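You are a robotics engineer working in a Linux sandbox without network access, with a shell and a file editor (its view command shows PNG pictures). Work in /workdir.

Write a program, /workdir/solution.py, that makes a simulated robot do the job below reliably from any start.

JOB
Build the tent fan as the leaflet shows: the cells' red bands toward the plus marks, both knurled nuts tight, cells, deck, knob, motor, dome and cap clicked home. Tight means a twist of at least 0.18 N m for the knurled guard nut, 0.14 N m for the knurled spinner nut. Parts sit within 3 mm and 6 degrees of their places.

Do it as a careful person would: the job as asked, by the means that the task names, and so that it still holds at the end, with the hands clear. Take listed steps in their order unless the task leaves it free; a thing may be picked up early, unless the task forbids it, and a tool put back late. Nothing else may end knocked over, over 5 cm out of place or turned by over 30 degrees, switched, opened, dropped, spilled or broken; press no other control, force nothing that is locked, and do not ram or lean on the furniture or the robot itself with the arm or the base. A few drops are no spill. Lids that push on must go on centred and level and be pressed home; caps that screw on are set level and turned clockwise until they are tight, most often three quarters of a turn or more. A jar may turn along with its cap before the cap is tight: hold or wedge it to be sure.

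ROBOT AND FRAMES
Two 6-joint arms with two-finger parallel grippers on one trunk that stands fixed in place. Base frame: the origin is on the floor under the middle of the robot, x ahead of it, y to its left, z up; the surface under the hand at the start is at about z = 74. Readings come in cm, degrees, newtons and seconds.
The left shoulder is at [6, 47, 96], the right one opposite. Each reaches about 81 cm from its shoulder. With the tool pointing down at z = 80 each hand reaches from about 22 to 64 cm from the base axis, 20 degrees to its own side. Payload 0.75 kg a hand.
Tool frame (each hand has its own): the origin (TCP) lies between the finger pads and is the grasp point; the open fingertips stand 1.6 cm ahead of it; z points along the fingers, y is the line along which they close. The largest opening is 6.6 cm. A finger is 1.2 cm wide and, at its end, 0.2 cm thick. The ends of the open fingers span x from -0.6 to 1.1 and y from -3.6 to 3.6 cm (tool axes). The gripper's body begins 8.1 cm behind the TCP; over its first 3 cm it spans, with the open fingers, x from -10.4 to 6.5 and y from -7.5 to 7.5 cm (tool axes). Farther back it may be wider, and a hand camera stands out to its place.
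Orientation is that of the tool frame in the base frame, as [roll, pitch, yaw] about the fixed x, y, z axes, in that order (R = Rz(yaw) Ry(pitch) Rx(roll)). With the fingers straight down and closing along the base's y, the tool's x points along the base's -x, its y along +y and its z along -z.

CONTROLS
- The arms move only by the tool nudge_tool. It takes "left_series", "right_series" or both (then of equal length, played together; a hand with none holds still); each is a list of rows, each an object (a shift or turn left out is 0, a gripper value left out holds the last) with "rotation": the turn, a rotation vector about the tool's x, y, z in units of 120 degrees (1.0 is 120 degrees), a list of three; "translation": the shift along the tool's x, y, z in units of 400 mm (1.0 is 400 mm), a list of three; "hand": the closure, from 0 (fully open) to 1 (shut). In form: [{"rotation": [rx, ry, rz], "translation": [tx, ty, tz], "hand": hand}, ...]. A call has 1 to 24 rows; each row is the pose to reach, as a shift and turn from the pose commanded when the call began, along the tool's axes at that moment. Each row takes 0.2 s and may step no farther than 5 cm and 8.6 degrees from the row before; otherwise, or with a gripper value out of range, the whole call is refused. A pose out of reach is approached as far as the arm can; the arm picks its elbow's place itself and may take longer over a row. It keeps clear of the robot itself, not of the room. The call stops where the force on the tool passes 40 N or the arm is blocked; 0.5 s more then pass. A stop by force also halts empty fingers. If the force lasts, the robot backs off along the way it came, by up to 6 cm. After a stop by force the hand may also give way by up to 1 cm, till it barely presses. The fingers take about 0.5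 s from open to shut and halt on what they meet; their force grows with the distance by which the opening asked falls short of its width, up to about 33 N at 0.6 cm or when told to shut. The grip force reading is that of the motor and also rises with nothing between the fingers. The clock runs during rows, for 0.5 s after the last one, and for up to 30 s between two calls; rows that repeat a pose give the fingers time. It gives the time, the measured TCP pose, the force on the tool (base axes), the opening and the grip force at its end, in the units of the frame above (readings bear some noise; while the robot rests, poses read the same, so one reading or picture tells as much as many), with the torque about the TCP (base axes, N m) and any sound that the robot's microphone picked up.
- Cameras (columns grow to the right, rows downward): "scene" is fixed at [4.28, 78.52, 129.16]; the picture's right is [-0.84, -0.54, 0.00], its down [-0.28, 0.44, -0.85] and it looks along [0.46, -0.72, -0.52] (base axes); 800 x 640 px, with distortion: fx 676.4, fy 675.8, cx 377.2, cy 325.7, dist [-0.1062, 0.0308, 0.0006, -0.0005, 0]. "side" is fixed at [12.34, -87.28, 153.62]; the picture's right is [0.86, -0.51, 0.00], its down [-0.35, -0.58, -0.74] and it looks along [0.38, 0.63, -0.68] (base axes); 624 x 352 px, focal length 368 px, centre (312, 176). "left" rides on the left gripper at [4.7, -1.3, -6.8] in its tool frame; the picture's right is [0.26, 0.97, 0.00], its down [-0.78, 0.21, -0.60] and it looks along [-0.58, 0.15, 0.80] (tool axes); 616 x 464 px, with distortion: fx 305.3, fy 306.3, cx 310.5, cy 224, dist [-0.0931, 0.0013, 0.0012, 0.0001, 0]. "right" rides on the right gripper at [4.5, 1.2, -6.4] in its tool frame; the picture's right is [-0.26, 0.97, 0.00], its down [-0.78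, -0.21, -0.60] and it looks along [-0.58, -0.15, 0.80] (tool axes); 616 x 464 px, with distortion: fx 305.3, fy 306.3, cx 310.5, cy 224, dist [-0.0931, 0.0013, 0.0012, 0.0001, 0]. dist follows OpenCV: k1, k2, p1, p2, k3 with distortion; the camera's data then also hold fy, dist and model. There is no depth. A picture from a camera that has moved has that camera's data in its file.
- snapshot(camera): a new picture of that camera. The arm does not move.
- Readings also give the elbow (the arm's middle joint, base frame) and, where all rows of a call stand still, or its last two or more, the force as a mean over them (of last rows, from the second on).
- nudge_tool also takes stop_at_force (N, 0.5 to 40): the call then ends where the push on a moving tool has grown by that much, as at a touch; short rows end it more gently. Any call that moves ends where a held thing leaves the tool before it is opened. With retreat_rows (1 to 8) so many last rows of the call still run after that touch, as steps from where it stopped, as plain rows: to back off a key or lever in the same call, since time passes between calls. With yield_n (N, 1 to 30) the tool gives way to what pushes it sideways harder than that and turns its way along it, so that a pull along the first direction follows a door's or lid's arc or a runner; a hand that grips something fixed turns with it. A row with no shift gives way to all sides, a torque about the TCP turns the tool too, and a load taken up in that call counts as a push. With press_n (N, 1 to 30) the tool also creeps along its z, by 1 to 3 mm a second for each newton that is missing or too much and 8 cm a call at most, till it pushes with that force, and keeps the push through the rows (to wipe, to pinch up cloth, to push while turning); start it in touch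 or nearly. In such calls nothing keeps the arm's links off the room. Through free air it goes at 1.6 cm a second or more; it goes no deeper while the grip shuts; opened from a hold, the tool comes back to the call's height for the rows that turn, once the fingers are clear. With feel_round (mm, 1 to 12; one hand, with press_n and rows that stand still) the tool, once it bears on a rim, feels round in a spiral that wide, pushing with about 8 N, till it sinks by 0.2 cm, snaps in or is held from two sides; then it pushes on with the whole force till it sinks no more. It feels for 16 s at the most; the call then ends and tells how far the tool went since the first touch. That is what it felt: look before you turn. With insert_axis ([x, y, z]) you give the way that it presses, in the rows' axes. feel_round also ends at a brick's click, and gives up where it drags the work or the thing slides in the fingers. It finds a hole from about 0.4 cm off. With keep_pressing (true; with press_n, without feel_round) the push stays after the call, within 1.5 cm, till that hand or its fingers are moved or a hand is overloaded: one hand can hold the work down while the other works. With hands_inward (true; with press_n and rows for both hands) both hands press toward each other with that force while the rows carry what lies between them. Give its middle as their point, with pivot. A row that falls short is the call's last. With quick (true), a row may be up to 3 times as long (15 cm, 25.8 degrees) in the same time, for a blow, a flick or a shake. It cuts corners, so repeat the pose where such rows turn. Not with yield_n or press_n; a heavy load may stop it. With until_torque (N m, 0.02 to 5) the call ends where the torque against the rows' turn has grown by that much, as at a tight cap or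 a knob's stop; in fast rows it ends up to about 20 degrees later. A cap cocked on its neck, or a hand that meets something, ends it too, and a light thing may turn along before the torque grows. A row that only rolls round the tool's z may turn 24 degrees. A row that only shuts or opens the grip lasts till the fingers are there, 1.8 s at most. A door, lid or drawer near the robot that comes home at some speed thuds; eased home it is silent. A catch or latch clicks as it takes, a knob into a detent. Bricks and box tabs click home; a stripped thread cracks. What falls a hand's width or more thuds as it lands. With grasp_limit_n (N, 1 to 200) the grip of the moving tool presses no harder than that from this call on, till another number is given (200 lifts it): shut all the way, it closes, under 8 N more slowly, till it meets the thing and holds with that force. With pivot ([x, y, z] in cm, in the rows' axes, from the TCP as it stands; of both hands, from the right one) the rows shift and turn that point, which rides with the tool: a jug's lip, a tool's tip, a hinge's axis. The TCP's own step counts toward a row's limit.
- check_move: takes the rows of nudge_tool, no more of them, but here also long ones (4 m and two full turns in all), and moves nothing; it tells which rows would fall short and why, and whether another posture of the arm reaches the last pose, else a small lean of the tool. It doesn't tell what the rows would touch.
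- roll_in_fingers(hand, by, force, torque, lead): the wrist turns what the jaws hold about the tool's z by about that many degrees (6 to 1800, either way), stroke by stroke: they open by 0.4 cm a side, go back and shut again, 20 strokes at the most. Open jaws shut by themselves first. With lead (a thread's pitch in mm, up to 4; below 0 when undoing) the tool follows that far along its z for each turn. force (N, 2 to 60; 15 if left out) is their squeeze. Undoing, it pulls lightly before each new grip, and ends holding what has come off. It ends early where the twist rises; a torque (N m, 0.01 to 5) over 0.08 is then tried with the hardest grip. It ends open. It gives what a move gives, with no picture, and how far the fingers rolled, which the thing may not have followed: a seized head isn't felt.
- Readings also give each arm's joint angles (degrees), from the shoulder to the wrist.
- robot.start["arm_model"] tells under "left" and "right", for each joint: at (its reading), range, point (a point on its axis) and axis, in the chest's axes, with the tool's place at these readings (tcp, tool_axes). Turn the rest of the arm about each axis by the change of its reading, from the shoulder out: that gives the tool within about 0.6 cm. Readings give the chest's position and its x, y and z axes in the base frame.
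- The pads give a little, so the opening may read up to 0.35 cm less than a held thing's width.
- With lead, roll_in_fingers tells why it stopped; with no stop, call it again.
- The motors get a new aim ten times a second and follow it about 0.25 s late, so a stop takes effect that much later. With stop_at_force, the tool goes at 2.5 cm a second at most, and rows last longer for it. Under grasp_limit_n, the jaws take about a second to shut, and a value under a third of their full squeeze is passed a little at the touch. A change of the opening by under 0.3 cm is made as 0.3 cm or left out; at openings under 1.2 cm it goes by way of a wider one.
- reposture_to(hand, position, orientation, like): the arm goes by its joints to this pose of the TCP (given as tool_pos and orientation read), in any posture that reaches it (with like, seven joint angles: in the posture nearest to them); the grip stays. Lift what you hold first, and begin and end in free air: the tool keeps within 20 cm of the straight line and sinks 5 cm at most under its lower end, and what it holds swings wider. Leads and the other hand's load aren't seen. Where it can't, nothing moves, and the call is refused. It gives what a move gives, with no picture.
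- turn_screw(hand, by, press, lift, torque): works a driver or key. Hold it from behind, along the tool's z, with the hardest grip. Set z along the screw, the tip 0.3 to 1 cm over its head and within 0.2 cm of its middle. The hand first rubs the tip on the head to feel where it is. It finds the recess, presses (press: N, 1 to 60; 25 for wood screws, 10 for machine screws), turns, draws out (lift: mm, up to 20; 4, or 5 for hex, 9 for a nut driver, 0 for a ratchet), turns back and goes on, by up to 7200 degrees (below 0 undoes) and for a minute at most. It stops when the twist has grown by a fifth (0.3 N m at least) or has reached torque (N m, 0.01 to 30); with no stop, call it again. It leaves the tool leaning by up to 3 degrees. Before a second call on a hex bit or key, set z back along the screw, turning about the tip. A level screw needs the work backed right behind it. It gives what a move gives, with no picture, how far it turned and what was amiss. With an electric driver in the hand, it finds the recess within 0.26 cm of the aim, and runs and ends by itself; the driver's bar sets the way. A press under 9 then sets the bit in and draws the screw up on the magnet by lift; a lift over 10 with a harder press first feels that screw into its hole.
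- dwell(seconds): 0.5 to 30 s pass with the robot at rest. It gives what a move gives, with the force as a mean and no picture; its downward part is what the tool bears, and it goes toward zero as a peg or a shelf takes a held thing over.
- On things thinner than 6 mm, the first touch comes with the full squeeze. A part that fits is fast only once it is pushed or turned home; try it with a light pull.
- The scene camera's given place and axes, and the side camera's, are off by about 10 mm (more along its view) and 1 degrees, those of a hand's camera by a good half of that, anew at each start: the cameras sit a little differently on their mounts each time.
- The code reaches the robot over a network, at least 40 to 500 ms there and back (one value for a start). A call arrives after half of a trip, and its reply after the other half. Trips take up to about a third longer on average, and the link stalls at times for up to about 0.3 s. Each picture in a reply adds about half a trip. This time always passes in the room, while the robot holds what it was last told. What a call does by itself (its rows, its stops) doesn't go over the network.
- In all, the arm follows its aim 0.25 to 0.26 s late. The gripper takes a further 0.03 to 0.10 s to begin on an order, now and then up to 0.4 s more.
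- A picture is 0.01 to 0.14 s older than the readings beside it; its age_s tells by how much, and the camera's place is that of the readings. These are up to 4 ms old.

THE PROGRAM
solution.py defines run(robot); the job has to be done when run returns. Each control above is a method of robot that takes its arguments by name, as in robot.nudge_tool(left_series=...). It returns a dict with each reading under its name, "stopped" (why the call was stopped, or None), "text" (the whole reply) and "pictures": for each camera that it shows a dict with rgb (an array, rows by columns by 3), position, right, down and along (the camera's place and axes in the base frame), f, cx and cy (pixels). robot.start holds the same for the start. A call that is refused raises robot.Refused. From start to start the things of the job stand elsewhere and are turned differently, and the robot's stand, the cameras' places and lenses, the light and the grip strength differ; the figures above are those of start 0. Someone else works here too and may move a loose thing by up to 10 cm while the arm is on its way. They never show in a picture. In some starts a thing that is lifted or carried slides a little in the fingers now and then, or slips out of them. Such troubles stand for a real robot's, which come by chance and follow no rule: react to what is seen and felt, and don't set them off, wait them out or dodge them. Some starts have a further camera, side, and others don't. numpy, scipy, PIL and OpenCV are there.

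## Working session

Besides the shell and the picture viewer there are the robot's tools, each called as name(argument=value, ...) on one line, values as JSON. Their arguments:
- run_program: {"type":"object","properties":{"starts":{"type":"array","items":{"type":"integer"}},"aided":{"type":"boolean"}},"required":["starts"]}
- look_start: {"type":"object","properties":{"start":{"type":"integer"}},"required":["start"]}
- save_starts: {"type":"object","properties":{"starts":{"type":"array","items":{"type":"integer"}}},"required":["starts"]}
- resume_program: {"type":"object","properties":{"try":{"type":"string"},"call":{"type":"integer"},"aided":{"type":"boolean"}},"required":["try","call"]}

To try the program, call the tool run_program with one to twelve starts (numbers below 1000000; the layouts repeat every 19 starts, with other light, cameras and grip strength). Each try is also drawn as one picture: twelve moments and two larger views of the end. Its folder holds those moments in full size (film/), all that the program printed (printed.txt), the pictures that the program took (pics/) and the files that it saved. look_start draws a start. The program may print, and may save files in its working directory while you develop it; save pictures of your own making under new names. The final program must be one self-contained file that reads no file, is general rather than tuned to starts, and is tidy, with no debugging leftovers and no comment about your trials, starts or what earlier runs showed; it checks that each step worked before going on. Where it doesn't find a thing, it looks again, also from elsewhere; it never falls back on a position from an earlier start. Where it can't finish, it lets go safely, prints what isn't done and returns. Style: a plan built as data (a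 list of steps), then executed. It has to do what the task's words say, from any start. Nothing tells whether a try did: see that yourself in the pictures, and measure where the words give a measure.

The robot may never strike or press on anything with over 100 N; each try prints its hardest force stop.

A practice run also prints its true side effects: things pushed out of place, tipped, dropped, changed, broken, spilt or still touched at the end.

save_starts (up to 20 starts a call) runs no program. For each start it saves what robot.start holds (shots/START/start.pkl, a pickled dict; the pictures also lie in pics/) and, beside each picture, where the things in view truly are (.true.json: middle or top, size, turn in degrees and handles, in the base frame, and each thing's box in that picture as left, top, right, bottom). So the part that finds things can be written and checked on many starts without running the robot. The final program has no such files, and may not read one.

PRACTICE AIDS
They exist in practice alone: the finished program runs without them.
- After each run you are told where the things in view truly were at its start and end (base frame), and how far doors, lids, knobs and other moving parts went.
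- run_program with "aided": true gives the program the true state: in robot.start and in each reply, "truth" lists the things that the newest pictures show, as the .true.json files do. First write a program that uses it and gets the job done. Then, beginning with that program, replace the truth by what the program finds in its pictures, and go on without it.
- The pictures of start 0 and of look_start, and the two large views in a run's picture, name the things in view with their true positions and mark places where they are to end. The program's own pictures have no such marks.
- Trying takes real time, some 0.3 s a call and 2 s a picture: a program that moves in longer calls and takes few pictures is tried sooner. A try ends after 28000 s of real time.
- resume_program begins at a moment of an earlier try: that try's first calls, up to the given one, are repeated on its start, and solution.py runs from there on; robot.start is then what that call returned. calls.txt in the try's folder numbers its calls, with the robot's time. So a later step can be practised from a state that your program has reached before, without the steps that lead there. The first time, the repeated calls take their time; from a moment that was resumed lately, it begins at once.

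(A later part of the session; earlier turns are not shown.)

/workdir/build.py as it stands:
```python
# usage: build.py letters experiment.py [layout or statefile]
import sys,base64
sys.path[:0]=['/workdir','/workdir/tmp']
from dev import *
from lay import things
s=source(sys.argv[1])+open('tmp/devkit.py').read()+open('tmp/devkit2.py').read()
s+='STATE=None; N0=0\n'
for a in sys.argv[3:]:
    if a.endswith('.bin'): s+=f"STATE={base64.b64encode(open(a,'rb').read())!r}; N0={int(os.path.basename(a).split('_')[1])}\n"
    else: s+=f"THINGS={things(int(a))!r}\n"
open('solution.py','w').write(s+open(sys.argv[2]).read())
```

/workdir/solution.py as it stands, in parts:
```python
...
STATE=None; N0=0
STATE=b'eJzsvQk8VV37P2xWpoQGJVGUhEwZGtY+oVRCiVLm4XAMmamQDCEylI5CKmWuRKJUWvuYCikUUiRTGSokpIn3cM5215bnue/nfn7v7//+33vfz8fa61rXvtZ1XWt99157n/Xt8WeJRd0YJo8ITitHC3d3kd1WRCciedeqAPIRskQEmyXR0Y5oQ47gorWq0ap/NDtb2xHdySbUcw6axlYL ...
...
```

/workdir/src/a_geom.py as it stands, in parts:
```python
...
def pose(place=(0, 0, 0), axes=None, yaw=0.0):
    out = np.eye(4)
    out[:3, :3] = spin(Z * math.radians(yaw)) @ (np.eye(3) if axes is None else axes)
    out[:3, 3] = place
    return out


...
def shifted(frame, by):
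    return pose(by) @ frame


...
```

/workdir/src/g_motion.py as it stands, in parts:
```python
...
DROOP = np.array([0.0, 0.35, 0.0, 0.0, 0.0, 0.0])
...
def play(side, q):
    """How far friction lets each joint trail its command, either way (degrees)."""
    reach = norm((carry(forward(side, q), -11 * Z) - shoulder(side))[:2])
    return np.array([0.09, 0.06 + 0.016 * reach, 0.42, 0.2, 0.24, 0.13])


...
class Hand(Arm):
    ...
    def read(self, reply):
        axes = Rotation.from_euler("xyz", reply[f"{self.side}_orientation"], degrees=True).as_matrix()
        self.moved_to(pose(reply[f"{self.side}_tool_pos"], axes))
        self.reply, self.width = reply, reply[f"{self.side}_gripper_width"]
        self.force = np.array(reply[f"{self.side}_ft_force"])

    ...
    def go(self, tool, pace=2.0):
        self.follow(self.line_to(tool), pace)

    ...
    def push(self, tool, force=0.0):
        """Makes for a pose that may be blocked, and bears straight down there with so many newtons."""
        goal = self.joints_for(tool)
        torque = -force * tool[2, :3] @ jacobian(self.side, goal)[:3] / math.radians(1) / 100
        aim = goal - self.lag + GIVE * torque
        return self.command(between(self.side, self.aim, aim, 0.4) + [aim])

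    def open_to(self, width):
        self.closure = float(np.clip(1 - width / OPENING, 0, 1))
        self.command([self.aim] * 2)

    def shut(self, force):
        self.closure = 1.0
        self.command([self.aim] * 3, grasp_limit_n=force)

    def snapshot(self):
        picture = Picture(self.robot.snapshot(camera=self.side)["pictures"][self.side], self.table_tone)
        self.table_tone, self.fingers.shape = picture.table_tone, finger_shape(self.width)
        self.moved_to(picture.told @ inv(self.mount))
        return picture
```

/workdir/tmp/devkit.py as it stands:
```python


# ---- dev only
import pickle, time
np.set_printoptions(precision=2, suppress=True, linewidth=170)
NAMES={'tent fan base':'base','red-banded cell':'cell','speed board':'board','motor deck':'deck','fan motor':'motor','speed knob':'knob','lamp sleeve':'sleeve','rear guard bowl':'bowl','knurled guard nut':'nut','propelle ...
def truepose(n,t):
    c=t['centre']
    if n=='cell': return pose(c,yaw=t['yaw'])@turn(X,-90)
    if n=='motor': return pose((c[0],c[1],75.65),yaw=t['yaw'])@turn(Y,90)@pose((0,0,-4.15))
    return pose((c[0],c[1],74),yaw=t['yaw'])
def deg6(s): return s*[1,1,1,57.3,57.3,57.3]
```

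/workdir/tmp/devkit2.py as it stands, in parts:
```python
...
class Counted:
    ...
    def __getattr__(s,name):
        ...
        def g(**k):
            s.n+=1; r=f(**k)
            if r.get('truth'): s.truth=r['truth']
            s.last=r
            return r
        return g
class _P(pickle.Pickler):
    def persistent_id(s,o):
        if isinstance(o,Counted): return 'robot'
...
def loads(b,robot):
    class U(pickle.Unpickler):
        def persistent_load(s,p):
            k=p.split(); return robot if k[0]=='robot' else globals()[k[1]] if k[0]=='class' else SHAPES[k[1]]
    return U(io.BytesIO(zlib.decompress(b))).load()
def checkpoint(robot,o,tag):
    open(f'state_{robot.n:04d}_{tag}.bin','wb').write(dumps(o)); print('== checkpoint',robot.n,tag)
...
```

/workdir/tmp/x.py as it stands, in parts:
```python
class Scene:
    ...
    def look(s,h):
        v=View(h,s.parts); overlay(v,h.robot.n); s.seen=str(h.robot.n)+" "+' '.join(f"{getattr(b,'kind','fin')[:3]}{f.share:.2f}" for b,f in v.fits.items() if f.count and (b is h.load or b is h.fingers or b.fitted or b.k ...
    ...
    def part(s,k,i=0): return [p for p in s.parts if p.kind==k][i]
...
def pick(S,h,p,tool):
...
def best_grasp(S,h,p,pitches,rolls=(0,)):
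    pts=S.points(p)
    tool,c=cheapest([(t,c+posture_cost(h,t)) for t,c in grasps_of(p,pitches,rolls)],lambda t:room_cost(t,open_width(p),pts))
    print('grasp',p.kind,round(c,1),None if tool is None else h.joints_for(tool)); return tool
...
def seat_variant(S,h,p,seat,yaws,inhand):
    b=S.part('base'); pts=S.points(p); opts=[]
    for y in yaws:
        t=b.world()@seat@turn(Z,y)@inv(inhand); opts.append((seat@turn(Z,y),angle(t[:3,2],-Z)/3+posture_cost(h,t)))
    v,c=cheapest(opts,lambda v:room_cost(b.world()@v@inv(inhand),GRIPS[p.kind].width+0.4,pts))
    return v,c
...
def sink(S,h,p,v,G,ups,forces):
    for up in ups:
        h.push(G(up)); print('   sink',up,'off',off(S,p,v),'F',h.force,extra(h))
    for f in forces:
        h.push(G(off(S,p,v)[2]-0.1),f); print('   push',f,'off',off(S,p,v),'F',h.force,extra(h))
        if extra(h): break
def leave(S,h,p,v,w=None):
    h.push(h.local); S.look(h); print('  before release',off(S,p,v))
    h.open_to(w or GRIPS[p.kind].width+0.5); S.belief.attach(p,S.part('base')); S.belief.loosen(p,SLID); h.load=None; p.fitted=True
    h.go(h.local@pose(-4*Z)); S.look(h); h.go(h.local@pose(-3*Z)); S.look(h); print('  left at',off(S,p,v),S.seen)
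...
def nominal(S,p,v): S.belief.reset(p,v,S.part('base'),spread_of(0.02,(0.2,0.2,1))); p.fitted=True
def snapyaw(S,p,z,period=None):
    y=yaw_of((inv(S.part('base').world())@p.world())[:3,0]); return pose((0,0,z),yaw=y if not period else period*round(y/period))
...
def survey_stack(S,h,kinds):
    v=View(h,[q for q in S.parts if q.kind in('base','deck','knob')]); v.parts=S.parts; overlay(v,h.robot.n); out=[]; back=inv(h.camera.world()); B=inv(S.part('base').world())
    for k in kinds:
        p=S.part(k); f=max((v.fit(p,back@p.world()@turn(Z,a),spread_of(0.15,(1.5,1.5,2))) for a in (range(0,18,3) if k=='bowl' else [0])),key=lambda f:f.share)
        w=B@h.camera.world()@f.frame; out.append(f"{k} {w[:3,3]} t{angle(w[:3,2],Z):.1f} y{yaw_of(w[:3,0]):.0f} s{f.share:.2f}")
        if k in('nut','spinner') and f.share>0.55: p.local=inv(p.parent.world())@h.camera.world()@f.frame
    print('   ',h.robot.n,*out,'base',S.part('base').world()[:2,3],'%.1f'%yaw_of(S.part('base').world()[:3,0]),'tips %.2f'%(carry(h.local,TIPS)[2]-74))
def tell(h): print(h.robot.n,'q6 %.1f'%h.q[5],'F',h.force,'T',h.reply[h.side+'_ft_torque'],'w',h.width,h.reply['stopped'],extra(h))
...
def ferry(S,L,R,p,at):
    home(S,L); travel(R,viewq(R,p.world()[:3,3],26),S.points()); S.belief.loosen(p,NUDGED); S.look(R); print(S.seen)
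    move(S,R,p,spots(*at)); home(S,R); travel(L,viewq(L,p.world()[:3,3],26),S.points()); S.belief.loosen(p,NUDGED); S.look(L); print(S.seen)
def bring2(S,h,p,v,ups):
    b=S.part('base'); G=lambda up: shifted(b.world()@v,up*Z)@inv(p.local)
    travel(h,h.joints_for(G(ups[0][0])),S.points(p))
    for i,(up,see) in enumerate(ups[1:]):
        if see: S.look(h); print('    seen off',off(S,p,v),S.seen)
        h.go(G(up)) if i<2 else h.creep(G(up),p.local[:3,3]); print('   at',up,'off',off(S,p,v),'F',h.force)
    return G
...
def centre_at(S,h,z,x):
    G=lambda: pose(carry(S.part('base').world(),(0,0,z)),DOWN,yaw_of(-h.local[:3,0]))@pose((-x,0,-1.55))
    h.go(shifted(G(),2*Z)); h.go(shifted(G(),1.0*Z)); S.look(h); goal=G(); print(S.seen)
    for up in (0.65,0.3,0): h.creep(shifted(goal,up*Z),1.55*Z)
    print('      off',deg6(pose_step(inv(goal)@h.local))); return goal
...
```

resume_program(try="032_start12", call=873)

```text
start 12: the program ran to its end; ended at 1096 s after 72 calls; force stops 0; side effects: none; picture: runs/033_start12/film.png
truly, at the start (base frame, cm): tent fan base middle [41.9, -2.1, 75.5], turned -8.0 degrees; speed board middle [27.6, 18.7, 75.6], turned 25.0 degrees; lamp sleeve middle [31.7, 44.8, 75.4], turned -116.0 degrees; rear guard bowl middle [63.4, 43.5, 75.9], turned 95.0 degrees; propeller middle [44.6, -26.0, 75.2], turned 155.0 degrees; red-banded cell middle [27.5, 32.3, 74.9], turned -159.0 degrees; red-banded cell middle [30.6, 9.3, 74.9], turned -69.0 degrees; red-banded cell middle [41.1, 24.6, 74.9], turned -31.0 degrees; red-banded cell middle [38.9, 10.3, 74.9], turned 61.0 degrees; motor deck middle [55.8, 14.0, 74.9], turned 1.0 degrees; speed knob middle [52.3, 2.4, 74.7], turned 171.0 degrees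; fan motor middle [53.6, 27.2, 75.6], turned -31.0 degrees; knurled guard nut middle [56.5, -6.5, 74.6], turned 51.0 degrees; knurled spinner nut middle [32.5, -28.1, 74.8], turned -92.0 degrees; domed guard middle [45.6, -47.0, 76.1], turned 147.0 degrees; hub cap middle [60.3, -18.8, 74.7], turned -172.0 degrees
truly, at the end (base frame, cm): tent fan base middle [45.7, 39.3, 75.5], turned 19.0 degrees; lamp sleeve middle [45.6, 39.3, 78.8], turned -84.0 degrees; rear guard bowl middle [45.6, 39.3, 82.3], turned 17.0 degrees; propeller middle [45.8, 39.2, 83.5], turned -136.0 degrees; motor deck middle [45.7, 39.3, 77.5], turned 19.0 degrees; speed knob middle [51.2, 36.5, 78.2], turned -103.0 degrees; knurled guard nut middle [45.7, 39.3, 81.3], turned 86.0 degrees; knurled spinner nut middle [45.7, 39.3, 85.5], turned 117.0 degrees; domed guard middle [45.6, 39.3, 85.8], turned -105.0 degrees; hub cap middle [60.3, -18.8, 74.7], turned -172.0 degrees
876 fin0.89
move dome 0.4801348677596995 [ -0.58  26.72 108.07   1.22  45.89   3.47]
  width 4.68
  inhand [-0.09 -0.05  0.03 -0.03  0.05  0.37] 889 fin0.88 dom0.91
placed [ 0.1   0.04 -0.11  0.3  -0.    0.19]
904 fin0.91 dec0.87 bas0.87
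== checkpoint 904 domehere
grasp dome 0.0 [55.53 47.59 67.68  1.28 64.38 -4.1 ]
  width 4.71
  inhand [-0.    0.04  0.08 -0.09  0.01 -0.07] 917 fin0.91 dom0.90
== checkpoint 917 domeheld
0.0747790140366241
    seen off [-0.16 -0.41  4.58 -0.73  0.36  2.41] 919 fin0.90 dom0.86 dec0.74 bow0.78 pro0.66 nut0.44 spi0.71
   at 3 off [-0.07 -0.02  2.98  0.06  0.23 -0.27] F [ 0.4 -0.2  1.8]
    seen off [-0.03 -0.03  2.99  0.14  0.21 -0.21] 921 fin0.89 dom0.86 dec0.87 bow0.68 pro0.68 nut0.43 spi0.74
   at 2 off [ 0.08  0.03  2.06  0.24 -0.01  0.05] F [ 0.7 -0.2  2.3]
    seen off [ 0.11  0.03  2.09  0.22 -0.02 -0.04] 923 fin0.89 dom0.84 dec0.89 bow0.75 pro0.68 spi0.73
   at 1.5 off [ 0.05  0.06  1.5   0.23 -0.01  0.2 ] F [1.2 0.3 1.5]
   at 1.1 off [ 0.05 -0.02  1.08  0.35 -0.19 -0.12] F [0.9 0.2 1.5]
== checkpoint 925 domeover
   sink 0.8 off [-0.03  0.01  0.77  0.29 -0.04 -0.02] F [ 1.  -0.5  2.3] []
   sink 0.6 off [-0.11  0.02  0.55  0.29 -0.03 -0.03] F [ 0.  -0.6  3.3] []
   sink 0.4 off [-0.13  0.05  0.4   0.34  0.05 -0.03] F [ 1.3 -0.8  1.7] []
   sink 0.2 off [-0.06  0.02  0.28  0.24 -0.12 -0.14] F [ 1.3 -0.1  5.5] []
   sink 0.0 off [-0.02  0.05  0.25  0.02 -0.1  -0.14] F [-1.8  0.5 10.5] []
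   sink -0.2 off [-0.01  0.02  0.26 -0.12 -0.13 -0.14] F [-0.7  1.1 13.2] []
   push 4 off [-0.02  0.04  0.26 -0.03 -0.18 -0.24] F [-3.1  1.1 12.5] []
   push 8 off [-0.02  0.04  0.26 -0.03 -0.18 -0.24] F [-2.5 -0.1 16.2] []
   push 12 off [-0.02  0.04  0.25 -0.03 -0.18 -0.24] F [ 0.8 -0.2 18.4] []
   push 16 off [-0.03  0.09  0.15 -0.03 -0.18 -0.25] F [-0.4  0.  21.5] ['heard: snap, pop']
  before release [-0.09  0.06  0.17  0.15 -0.03 -0.23]
  left at [ 0.1   0.08  0.18  0.23  0.16 -3.39] 944 fin0.90 dec0.58 dom0.83 bow0.73 pro0.63
    945 bowl [-0.05  0.08  6.41] t0.3 y56 s0.64 dome [-0.07  0.08  9.76] t0.3 y-120 s0.86 base [45.68 39.23] 15.1 tips 20.19
== checkpoint 945 dome
```

```bash
cd /workdir && grep -h -o "heard: [^']*" runs/*/printed.txt | sort | uniq -c; grep -n "heard" runs/02[4-9]*/printed.txt runs/03*/printed.txt | cut -c1-220 | tail -50; tail -12 runs/033_start12/calls.txt | cut -c1-200
```

```text
     10 heard: pop
     14 heard: snap
      1 heard: snap, pop
runs/024_start12/printed.txt:4:586 q6 -148.2 F [-0.4 -0.5 -0.5] T [0.02, 0.19, 0.02] w 4.02 None ['heard: pop']
runs/027_start12/printed.txt:12:649 q6 152.8 F [ 3.8 -0.5 21. ] T [-0.01, 0.23, -0.09] w 4.02 None ['heard: snap']
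runs/029_start12/printed.txt:30:796 q6 -151.9 F [-0.9  0.   0. ] T [0.11, 0.13, 0.04] w 2.55 None ['heard: pop']
runs/030_start12/printed.txt:2:797 q6 -151.6 F [-0.8  0.9  0.7] T [0.04, -0.07, 0.0] w 2.49 None ['heard: pop']
runs/030_start12/printed.txt:4:799 q6 -151.7 F [4.3 0.  0.5] T [0.07, 0.15, -0.01] w 3.57 None ['heard: snap']
runs/030_start12/printed.txt:7:804 q6 -147.8 F [2.  0.9 2.7] T [0.1, 0.12, -0.01] w 2.4 None ['heard: pop']
runs/030_start12/printed.txt:9:806 q6 -147.6 F [2.3 0.7 0.5] T [0.04, 0.15, -0.05] w 3.6 None ['heard: snap']
runs/030_start12/printed.txt:16:818 q6 -147.4 F [-1.   0.9  4.1] T [0.05, 0.11, 0.07] w 2.49 None ['heard: pop']
runs/030_start12/printed.txt:18:820 q6 -147.2 F [ 1.9  0.1 -1.2] T [0.03, 0.15, 0.02] w 3.6 None ['heard: snap']
runs/031_start12/printed.txt:5:844 q6 20.2 F [ 0.  1. 22.] T [0.03, -0.17, -0.01] w 2.49 None ['heard: snap']
runs/032_start12/printed.txt:13:q6 -19.2 [ 0.   1.4 15. ] 0.66 2.4 ['heard: pop'] bas z75.5 y19.0 pro z83.5 y-136.0 spi z85.5 y117.0 nut z81.3 y85.0
runs/032_start12/printed.txt:14:870 q6 -23.4 F [ 0.1 -0.7  3.2] T [0.1, 0.15, -0.05] w 3.6 None ['heard: snap']
runs/033_start12/printed.txt:30:   push 16 off [-0.03  0.09  0.15 -0.03 -0.18 -0.25] F [-0.4  0.  21.5] ['heard: snap, pop']
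934 1083.3 s nudge_tool
935 1084.5 s nudge_tool
936 1085.8 s nudge_tool
937 1085.8 s snapshot
938 1088.5 s nudge_tool
939 1088.5 s snapshot
940 1091.4 s nudge_tool
941 1093.0 s nudge_tool
942 1093.1 s snapshot
943 1094.9 s nudge_tool
944 1095.0 s snapshot
945 1095.9 s snapshot
```

View /workdir/runs/033_start12/film.png

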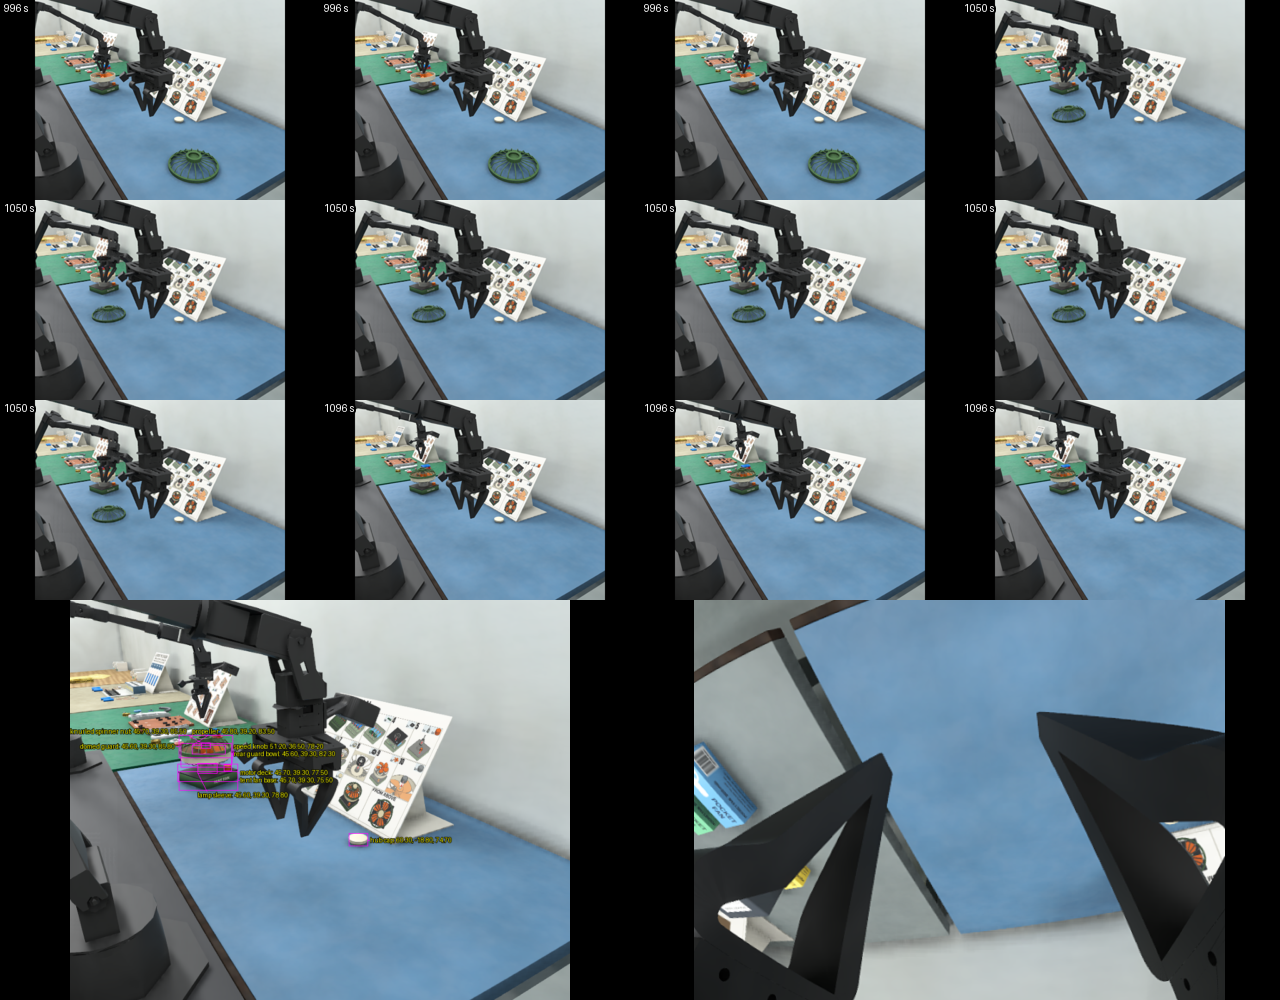

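```bash
cd /workdir && cat > tmp/x1b.py <<'EOF'
def truth(robot,h):
    r=robot.snapshot(camera=h.side); T={NAMES.get(t['name']):t for t in r['truth']}
    r=robot.snapshot(camera='scene'); T.update({NAMES.get(t['name']):t for t in r['truth']})
    return ' '.join(f"{k[:3]} {T[k]['centre'][2]}" for k in ('base','deck','sleeve','bowl','motor','propeller','spinner','nut','dome') if k in T)
def run(robot):
    robot=Counted(robot,N0); S=loads(base64.b64decode(STATE),robot); L,R=S.hands['left'],S.hands['right']
    b=S.part('base'); p=S.part('dome'); print(truth(robot,L))
    goal=centre_at(S,L,9.75+3.35,0.3); L.shut(200); tell(L); print(truth(robot,L))
    for up in (0.2,0.4,0.6,0.9):
        L.go(shifted(goal,up*Z)); tell(L); print(L.local[2,3]-goal[2,3],truth(robot,L))
    L.go(shifted(goal,0.1*Z)); tell(L)
    for f in (4,8,12,16,20,25):
        L.push(goal,f); tell(L); print(L.local[2,3]-goal[2,3],truth(robot,L))
    L.push(goal); L.open_to(6); tell(L); L.go(shifted(L.local,3*Z)); print(truth(robot,L))
EOF
cat tmp/x1.py tmp/x1b.py > tmp/x.py && ./py build.py abcdefghij tmp/x.py runs/033_start12/state_0945_dome.bin
```

```text
(no output)
```

resume_program(try="033_start12", call=945, aided=true)

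```text
start 12: the program ran to its end; ended at 1124 s after 47 calls; force stops 0; side effects: none; picture: runs/034_start12/film.png
truly, at the start (base frame, cm): tent fan base middle [41.9, -2.1, 75.5], turned -8.0 degrees; speed board middle [27.6, 18.7, 75.6], turned 25.0 degrees; lamp sleeve middle [31.7, 44.8, 75.4], turned -116.0 degrees; rear guard bowl middle [63.4, 43.5, 75.9], turned 95.0 degrees; propeller middle [44.6, -26.0, 75.2], turned 155.0 degrees; red-banded cell middle [27.5, 32.3, 74.9], turned -159.0 degrees; red-banded cell middle [30.6, 9.3, 74.9], turned -69.0 degrees; red-banded cell middle [41.1, 24.6, 74.9], turned -31.0 degrees; red-banded cell middle [38.9, 10.3, 74.9], turned 61.0 degrees; motor deck middle [55.8, 14.0, 74.9], turned 1.0 degrees; speed knob middle [52.3, 2.4, 74.7], turned 171.0 degrees; fan motor middle [53.6, 27.2, 75.6], turned -31.0 degrees; knurled guard nut middle [56.5, -6.5, 74.6], turned 51.0 degrees; knurled spinner nut middle [32.5, -28.1, 74.8], turned -92.0 degrees; domed guard middle [45.6, -47.0, 76.1], turned 147.0 degrees; hub cap middle [60.3, -18.8, 74.7], turned -172.0 degrees
truly, at the end (base frame, cm): tent fan base middle [46.0, 39.1, 75.5], turned 19.0 degrees; lamp sleeve middle [45.9, 39.1, 78.8], turned -84.0 degrees; rear guard bowl middle [45.9, 39.1, 82.4], turned 17.0 degrees; propeller middle [46.1, 39.0, 83.6], turned -136.0 degrees; motor deck middle [46.0, 39.1, 77.5], turned 19.0 degrees; speed knob middle [51.4, 36.4, 78.2], turned -103.0 degrees; knurled guard nut middle [46.0, 39.1, 81.4], turned 85.0 degrees; knurled spinner nut middle [46.0, 39.1, 85.6], turned 117.0 degrees; domed guard middle [45.9, 39.1, 85.9], turned -105.0 degrees; hub cap middle [60.3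, -18.8, 74.7], turned -172.0 degrees
bas 75.5 dec 77.5 sle 78.8 bow 82.3 pro 83.5 spi 85.5 nut 81.3 dom 85.8
950 fin0.85 dec0.46 dom0.83 bow0.69 pro0.51 nut0.19
      off [ 0.06 -0.09  0.17 -0.12  0.7   0.16]
954 q6 -4.6 F [-2.2  0.3  5. ] T [-0.33, 0.1, -0.01] w 4.71 None []
bas 75.5 dec 77.5 sle 78.8 bow 82.3 pro 83.5 spi 85.5 nut 81.3 dom 85.8
957 q6 -4.7 F [ 8.8 -2.  -6.8] T [0.14, 0.01, -0.08] w 4.71 None []
-0.12457906456052115 bas 75.5 dec 77.5 sle 78.9 bow 82.3 pro 83.5 spi 85.5 nut 81.3 dom 85.8
960 q6 -4.5 F [  3.1  -0.5 -11.8] T [-0.02, -0.21, -0.02] w 4.71 None []
0.12367318442454689 bas 75.8 dec 77.8 sle 79.1 bow 82.5 pro 83.8 spi 85.8 nut 81.6 dom 86.1
963 q6 -4.7 F [  2.5   0.  -12.5] T [-0.12, -0.16, 0.03] w 4.71 None []
0.5440331673860896 bas 76.2 dec 78.2 sle 79.6 bow 83.0 pro 84.3 spi 86.3 nut 82.0 dom 86.5
966 q6 -4.8 F [  2.   -0.8 -12.3] T [-0.15, -0.17, 0.02] w 4.71 None []
0.9436507448572513 bas 76.6 dec 78.6 sle 79.9 bow 83.3 pro 84.6 spi 86.6 nut 82.4 dom 86.9
969 q6 -4.4 F [ 1.2  0.5 -4.3] T [-0.04, 0.14, 0.02] w 4.71 None []
970 q6 -4.5 F [-4.2  0.1  2.7] T [-0.09, -0.27, 0.06] w 4.71 None ['heard: pop']
0.011880817867535143 bas 75.5 dec 77.5 sle 78.8 bow 82.4 pro 83.7 spi 85.7 nut 81.4 dom 85.9
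973 q6 -4.5 F [0.3 0.7 6.5] T [0.04, 0.15, 0.0] w 4.71 None []
0.0018630973017934593 bas 75.5 dec 77.5 sle 78.8 bow 82.4 pro 83.6 spi 85.7 nut 81.4 dom 85.9
976 q6 -4.3 F [ 1.3  0.  10.1] T [-0.01, 0.22, 0.04] w 4.71 None []
-0.03754109494985869 bas 75.5 dec 77.5 sle 78.8 bow 82.4 pro 83.6 spi 85.6 nut 81.4 dom 85.9
979 q6 -4.6 F [ 5.9 -0.6 12.7] T [-0.12, 0.28, 0.01] w 4.71 None ['heard: snap']
-0.11821033391923663 bas 75.5 dec 77.5 sle 78.9 bow 82.3 pro 83.5 spi 85.5 nut 81.3 dom 85.8
982 q6 -4.8 F [ 4.7 -2.  15.2] T [0.13, -0.16, -0.04] w 4.71 None []
-0.1490742287083009 bas 75.5 dec 77.5 sle 78.8 bow 82.3 pro 83.5 spi 85.5 nut 81.3 dom 85.8
985 q6 -4.8 F [ 6.6 -1.6 20.4] T [-0.02, -0.03, -0.02] w 4.71 None []
-0.14907341938047125 bas 75.5 dec 77.5 sle 78.8 bow 82.3 pro 83.5 spi 85.5 nut 81.3 dom 85.8
989 q6 -4.7 F [1.1 0.4 0.6] T [-0.02, 0.21, -0.01] w 6.0 None []
bas 75.5 dec 77.5 sle 78.8 bow 82.4 pro 83.6 spi 85.6 nut 81.4 dom 85.9
```

```bash
cd /workdir && python3 - <<'EOF'
s=open('tmp/devkit2.py').read()
s=s.replace("            s.last=r\n","            s.last=r\n            for l in r['text'].split('\\n'):\n                if l.startswith('heard'): print('      ##',s.n,name,l)\n")
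open('tmp/devkit2.py','w').write(s)
EOF
cat > tmp/x1b.py <<'EOF'
def truth(robot,h):
    r=robot.snapshot(camera='scene'); T={NAMES.get(t['name']):t for t in r['truth']}
    return ' '.join(f"{k[:3]} {T[k]['centre'][2]}" for k in ('bowl','spinner','nut','dome','cap') if k in T)
def run(robot):
    robot=Counted(robot,N0); S=loads(base64.b64decode(STATE),robot); L,R=S.hands['left'],S.hands['right']
    b=S.part('base'); p=S.part('cap'); nominal(S,S.part('dome'),snapyaw(S,S.part('dome'),9.73))
    ferry(S,L,R,p,(36,3))
    pick(S,L,p,best_grasp(S,L,p,(0,))); checkpoint(robot,S,'capheld')
    v,c=seat_variant(S,L,p,pose((0,0,13.28)),range(0,360,10),p.local); print(c)
    G=bring2(S,L,p,v,((4.5,0),(3,1),(2,1),(1.5,1),(1.1,0)))
    checkpoint(robot,S,'capover'); S.look(L)
    sink(S,L,p,v,G,(0.8,0.6,0.4,0.2,0.0),(4,8,12,16,20,25)); S.look(L)
    leave(S,L,p,v,5.2); survey_stack(S,L,('bowl','dome','cap')); print(truth(robot,L)); checkpoint(robot,S,'cap')
    L.shut(200)
    for k in range(3):
        goal=centre_at(S,L,14.9,0.3)
        for up in (0.15,0.3,0.45):
            L.push(shifted(goal,-up*Z)); print(L.local[:3,3]-goal[:3,3],L.force)
            if L.force[2]>5: break
        g=L.local.copy()
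        for f in (8,16,24):
            L.push(g,f); print(f,L.local[:3,3]-g[:3,3],L.force)
        L.push(g); print(L.local[:3,3]-g[:3,3],L.force); L.go(shifted(L.local,2*Z)); print(truth(robot,L))
EOF
cat tmp/x1.py tmp/x1b.py > tmp/x.py && ./py build.py abcdefghij tmp/x.py runs/033_start12/state_0945_dome.bin
```

```text
(no output)
```

resume_program(try="033_start12", call=945, aided=true)

```text
start 12: the program ran to its end; ended at 1219 s after 110 calls; force stops 0; side effects: none; picture: runs/035_start12/film.png
truly, at the start (base frame, cm): tent fan base middle [41.9, -2.1, 75.5], turned -8.0 degrees; speed board middle [27.6, 18.7, 75.6], turned 25.0 degrees; lamp sleeve middle [31.7, 44.8, 75.4], turned -116.0 degrees; rear guard bowl middle [63.4, 43.5, 75.9], turned 95.0 degrees; propeller middle [44.6, -26.0, 75.2], turned 155.0 degrees; red-banded cell middle [27.5, 32.3, 74.9], turned -159.0 degrees; red-banded cell middle [30.6, 9.3, 74.9], turned -69.0 degrees; red-banded cell middle [41.1, 24.6, 74.9], turned -31.0 degrees; red-banded cell middle [38.9, 10.3, 74.9], turned 61.0 degrees; motor deck middle [55.8, 14.0, 74.9], turned 1.0 degrees; speed knob middle [52.3, 2.4, 74.7], turned 171.0 degrees; fan motor middle [53.6, 27.2, 75.6], turned -31.0 degrees; knurled guard nut middle [56.5, -6.5, 74.6], turned 51.0 degrees; knurled spinner nut middle [32.5, -28.1, 74.8], turned -92.0 degrees; domed guard middle [45.6, -47.0, 76.1], turned 147.0 degrees; hub cap middle [60.3, -18.8, 74.7], turned -172.0 degrees
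truly, at the end (base frame, cm): tent fan base middle [45.7, 39.3, 75.5], turned 19.0 degrees; lamp sleeve middle [45.6, 39.3, 78.8], turned -84.0 degrees; rear guard bowl middle [45.6, 39.3, 82.3], turned 17.0 degrees; propeller middle [45.8, 39.2, 83.5], turned -135.0 degrees; motor deck middle [45.7, 39.3, 77.5], turned 19.0 degrees; speed knob middle [51.2, 36.5, 78.2], turned -103.0 degrees; knurled guard nut middle [45.7, 39.3, 81.3], turned 86.0 degrees; knurled spinner nut middle [45.7, 39.3, 85.5], turned 118.0 degrees; domed guard middle [45.6, 39.3, 85.8], turned -105.0 degrees; hub cap middle [45.6, 39.3, 88.0], turned -93.0 degrees
1
   at 2 off [0.08 0.05 1.99 0.03 0.44 0.15] F [0.4 0.4 2.3]
    seen off [ 0.06  0.02  2.    0.2   0.45 -0.1 ] 994 fin0.86 cap0.88 dec0.57 dom0.80 bow0.71 pro0.48
   at 1.5 off [ 0.02 -0.03  1.49  0.04  0.38 -0.06] F [0.5 1.2 2.5]
   at 1.1 off [-0.05  0.01  1.05  0.09  0.47 -0.08] F [0.1 0.2 2.5]
== checkpoint 996 capover
   sink 0.8 off [-0.02 -0.07  0.71  0.04  0.08 -0.03] F [ 2.6 -0.1  2.3] []
   sink 0.6 off [ 0.06 -0.09  0.65 -0.08 -0.09 -0.03] F [0.2 0.  2.2] []
   sink 0.4 off [ 0.03 -0.07  0.55 -0.14 -0.16 -0.04] F [-0.5  0.   4.8] []
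      ## 1001 nudge_tool heard: pop
   sink 0.2 off [ 0.   -0.    0.27 -0.01 -0.14 -0.04] F [0.4 0.4 2.7] ['heard: pop']
   sink 0.0 off [ 0.03  0.01  0.22 -0.07 -0.22 -0.05] F [0.4 0.6 6.4] []
   push 4 off [ 0.01  0.02  0.16  0.13 -0.12  0.16] F [-2.1  0.6 12.6] []
   push 8 off [ 0.01  0.01  0.15  0.13 -0.12  0.16] F [ 1.2  0.1 14. ] []
      ## 1005 nudge_tool heard: snap
   push 12 off [-0.03  0.07  0.03  0.19 -0.03  0.25] F [-2.3  1.6 17.5] ['heard: snap']
  before release [-0.06  0.06  0.06  0.22  0.05 -0.23]
  left at [-0.09  0.05  0.13  0.36  0.26  0.15] 1013 fin0.90 dec0.66 dom0.84 bow0.76 pro0.63 cap0.88
    1014 bowl [-0.08  0.05  6.42] t0.5 y56 s0.64 dome [-0.11  0.05  9.76] t0.4 y-120 s0.86 cap [-0.09  0.04 13.38] t0.3 y-110 s0.89 base [45.77 39.29] 15.5 tips 21.15
bow 82.3 spi 85.5 nut 81.3 dom 85.8 cap 88.0
== checkpoint 1015 cap
1019 fin0.53 dec0.54 dom0.84 bow0.73 pro0.47 cap0.89
      off [-0.01  0.05 -0.01 -0.04  0.35 -0.17]
[ 0.    0.02 -0.16] [ 3.3 -0.2  9.4]
8 [-0.02  0.01 -0.01] [ 0.6  0.8 14.2]
      ## 1025 nudge_tool heard: snap
16 [-0.05  0.04 -0.04] [-3.1  0.4 20.2]
24 [-0.05  0.05 -0.05] [ 1.8  1.  29.3]
[-0.03  0.02 -0.01] [-0.5  0.3  7.4]
bow 82.3 spi 85.5 nut 81.3 dom 85.8 cap 88.0
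1032 fin0.56 dec0.62 dom0.80 bow0.75 pro0.49 cap0.90
      off [-0.03  0.06  0.06  0.37  0.   -0.19]
[ 0.02  0.07 -0.14] [ 2.5 -0.6  7.4]
8 [-0.02  0.01 -0.01] [-1.4 -0.3 14.6]
16 [-0.01  0.02 -0.02] [ 1.5  0.  23.2]
24 [-0.01  0.03 -0.03] [ 5.2 -0.9 33.1]
      ## 1040 nudge_tool heard: pop
[-0.05 -0.    0.  ] [-0.2  0.   5.9]
bow 82.3 spi 85.5 nut 81.3 dom 85.8 cap 88.0
1045 fin0.54 dec0.69 dom0.80 bow0.71 pro0.47 cap0.91
      off [-0.06 -0.03 -0.03 -0.02 -0.12  0.12]
[-0.    0.02 -0.13] [ 0.3 -0.5  5.9]
8 [ 0.01  0.02 -0.01] [ 0.6 -0.9 14.9]
16 [-0.    0.03 -0.02] [ 0.8 -1.  21. ]
24 [-0.    0.05 -0.03] [ 0.7 -1.4 29.7]
[-0.03  0.03  0.01] [-4.3  0.9  3.6]
bow 82.3 spi 85.5 nut 81.3 dom 85.8 cap 88.0
```

```bash
cd /workdir && tail -3 runs/035_start12/calls.txt && cat > tmp/x1b.py <<'EOF'
def truth(robot,h):
    r=robot.snapshot(camera='scene'); T={NAMES.get(t['name']):t for t in r['truth']}
    return ' '.join(f"{k[:3]} {T[k]['centre'][2]}" for k in ('base','deck','knob','bowl','spinner','nut','dome','cap') if k in T)
def run(robot):
    robot=Counted(robot,1054); S=loads(base64.b64decode(STATE),robot); L,R=S.hands['left'],S.hands['right']
    L.read(robot.start); L.lag=DROOP-np.array([0,-1,-1,0,1,0])*play('left',L.q); L.aim=L.q-L.lag
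    L.open_to(5.4); goal=centre_at(S,L,13.35+0.72,0.3); L.shut(200); tell(L); print(truth(robot,L)); g=L.local.copy()
    for f in (2,4,6,8,10,12,15):
        L.push(g,-f); print(f,L.local[:3,3]-g[:3,3],L.force,truth(robot,L))
        if L.local[2,3]-g[2,3]>0.25: break
    print(L.reply['text'])
EOF
cat tmp/x1.py tmp/x1b.py > tmp/x.py && ./py build.py abcdefghij tmp/x.py runs/035_start12/state_1015_cap.bin
```

```text
1053 1217.3 s nudge_tool
1054 1218.5 s nudge_tool
1055 1218.6 s snapshot
```

resume_program(try="035_start12", call=1054, aided=true)

```text
start 12: the program ran to its end; ended at 1234 s after 23 calls; force stops 0; side effects: tf hub is still touched; picture: runs/036_start12/film.png
truly, at the start (base frame, cm): tent fan base middle [41.9, -2.1, 75.5], turned -8.0 degrees; speed board middle [27.6, 18.7, 75.6], turned 25.0 degrees; lamp sleeve middle [31.7, 44.8, 75.4], turned -116.0 degrees; rear guard bowl middle [63.4, 43.5, 75.9], turned 95.0 degrees; propeller middle [44.6, -26.0, 75.2], turned 155.0 degrees; red-banded cell middle [27.5, 32.3, 74.9], turned -159.0 degrees; red-banded cell middle [30.6, 9.3, 74.9], turned -69.0 degrees; red-banded cell middle [41.1, 24.6, 74.9], turned -31.0 degrees; red-banded cell middle [38.9, 10.3, 74.9], turned 61.0 degrees; motor deck middle [55.8, 14.0, 74.9], turned 1.0 degrees; speed knob middle [52.3, 2.4, 74.7], turned 171.0 degrees; fan motor middle [53.6, 27.2, 75.6], turned -31.0 degrees; knurled guard nut middle [56.5, -6.5, 74.6], turned 51.0 degrees; knurled spinner nut middle [32.5, -28.1, 74.8], turned -92.0 degrees; domed guard middle [45.6, -47.0, 76.1], turned 147.0 degrees; hub cap middle [60.3, -18.8, 74.7], turned -172.0 degrees
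truly, at the end (base frame, cm): tent fan base middle [45.7, 39.3, 75.5], turned 19.0 degrees; lamp sleeve middle [45.6, 39.3, 78.8], turned -84.0 degrees; rear guard bowl middle [45.7, 39.3, 82.3], turned 17.0 degrees; propeller middle [45.8, 39.2, 83.5], turned -136.0 degrees; motor deck middle [45.7, 39.3, 77.5], turned 19.0 degrees; speed knob middle [51.2, 36.5, 78.2], turned -103.0 degrees; knurled guard nut middle [45.7, 39.3, 81.3], turned 86.0 degrees; knurled spinner nut middle [45.8, 39.3, 85.5], turned 118.0 degrees; domed guard middle [45.7, 39.3, 85.8], turned -105.0 degrees; hub cap middle [45.7, 39.3, 88.0], turned -93.0 degrees
1058 fin0.87 dec0.51 dom0.83 bow0.74 pro0.46 cap0.88
      off [-0.03 -0.05 -0.02  0.17  0.64 -0.34]
1062 q6 -9.0 F [ 0.5 -1.1  2.7] T [0.05, 0.13, 0.02] w 4.02 None []
bas 75.5 dec 77.5 kno 78.2 bow 82.3 spi 85.5 nut 81.3 dom 85.8 cap 88.0
2 [ 0.03  0.03 -0.01] [ 1.1 -0.8  3.7] bas 75.5 dec 77.5 kno 78.2 bow 82.3 spi 85.5 nut 81.3 dom 85.8 cap 88.0
4 [ 0.03  0.03 -0.01] [-1.6 -0.5  2.3] bas 75.5 dec 77.5 kno 78.2 bow 82.3 spi 85.5 nut 81.3 dom 85.8 cap 88.0
6 [ 0.04  0.03 -0.01] [ 1.1 -0.1  2.4] bas 75.5 dec 77.5 kno 78.2 bow 82.3 spi 85.5 nut 81.3 dom 85.8 cap 88.0
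8 [ 0.04  0.03 -0.01] [-2.2 -0.1 -0.1] bas 75.5 dec 77.5 kno 78.2 bow 82.3 spi 85.5 nut 81.3 dom 85.8 cap 88.0
10 [ 0.04  0.04 -0.01] [-1.3 -0.8 -0.1] bas 75.5 dec 77.5 kno 78.2 bow 82.3 spi 85.5 nut 81.3 dom 85.8 cap 88.0
12 [ 0.05  0.02 -0.  ] [-3.8 -0.1 -5. ] bas 75.5 dec 77.5 kno 78.2 bow 82.3 spi 85.5 nut 81.3 dom 85.8 cap 88.0
15 [0.07 0.03 0.03] [-2.3  0.9 -5.9] bas 75.5 dec 77.5 kno 78.2 bow 82.3 spi 85.5 nut 81.3 dom 85.8 cap 88.0
t: 1234.3
left_tool_pos: [46.04, 39.18, 89.69]
left_orientation: [-178.3, -0.3, 161.4]
left_ft_force: [-2.3, 0.9, -5.9]
left_ft_torque: [-0.08, 0.08, 0.04]
left_gripper_width: 4.02
left_grasp_force: 33.3
left_joint angles: [10.3, 16.4, 0.0, 100.2, 1.8, 64.0, -9.2]
left_elbow: [20.01, 44.49, 123.11]
right_tool_pos: [29.72, -46.97, 97.66]
right_orientation: [178.8, 0.0, -180.0]
right_ft_force: [3.8, 0.4, 0.9]
right_ft_torque: [-0.05, -0.16, 0.03]
right_gripper_width: 5.34
right_grasp_force: 0.0
right_joint angles: [-1.0, -20.7, 0.0, 127.2, 1.3, 73.6, -1.4]
right_elbow: [1.0, -46.91, 126.19]
left joints allow a turn about the tool's z of: [160.0, -180.0]
chest position: [0.01, -0.01, 95.99]
chest axes: [[1.0, 0.0, 0.0], [0.0, 1.0, 0.0], [0.0, 0.0, 1.0]]
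```

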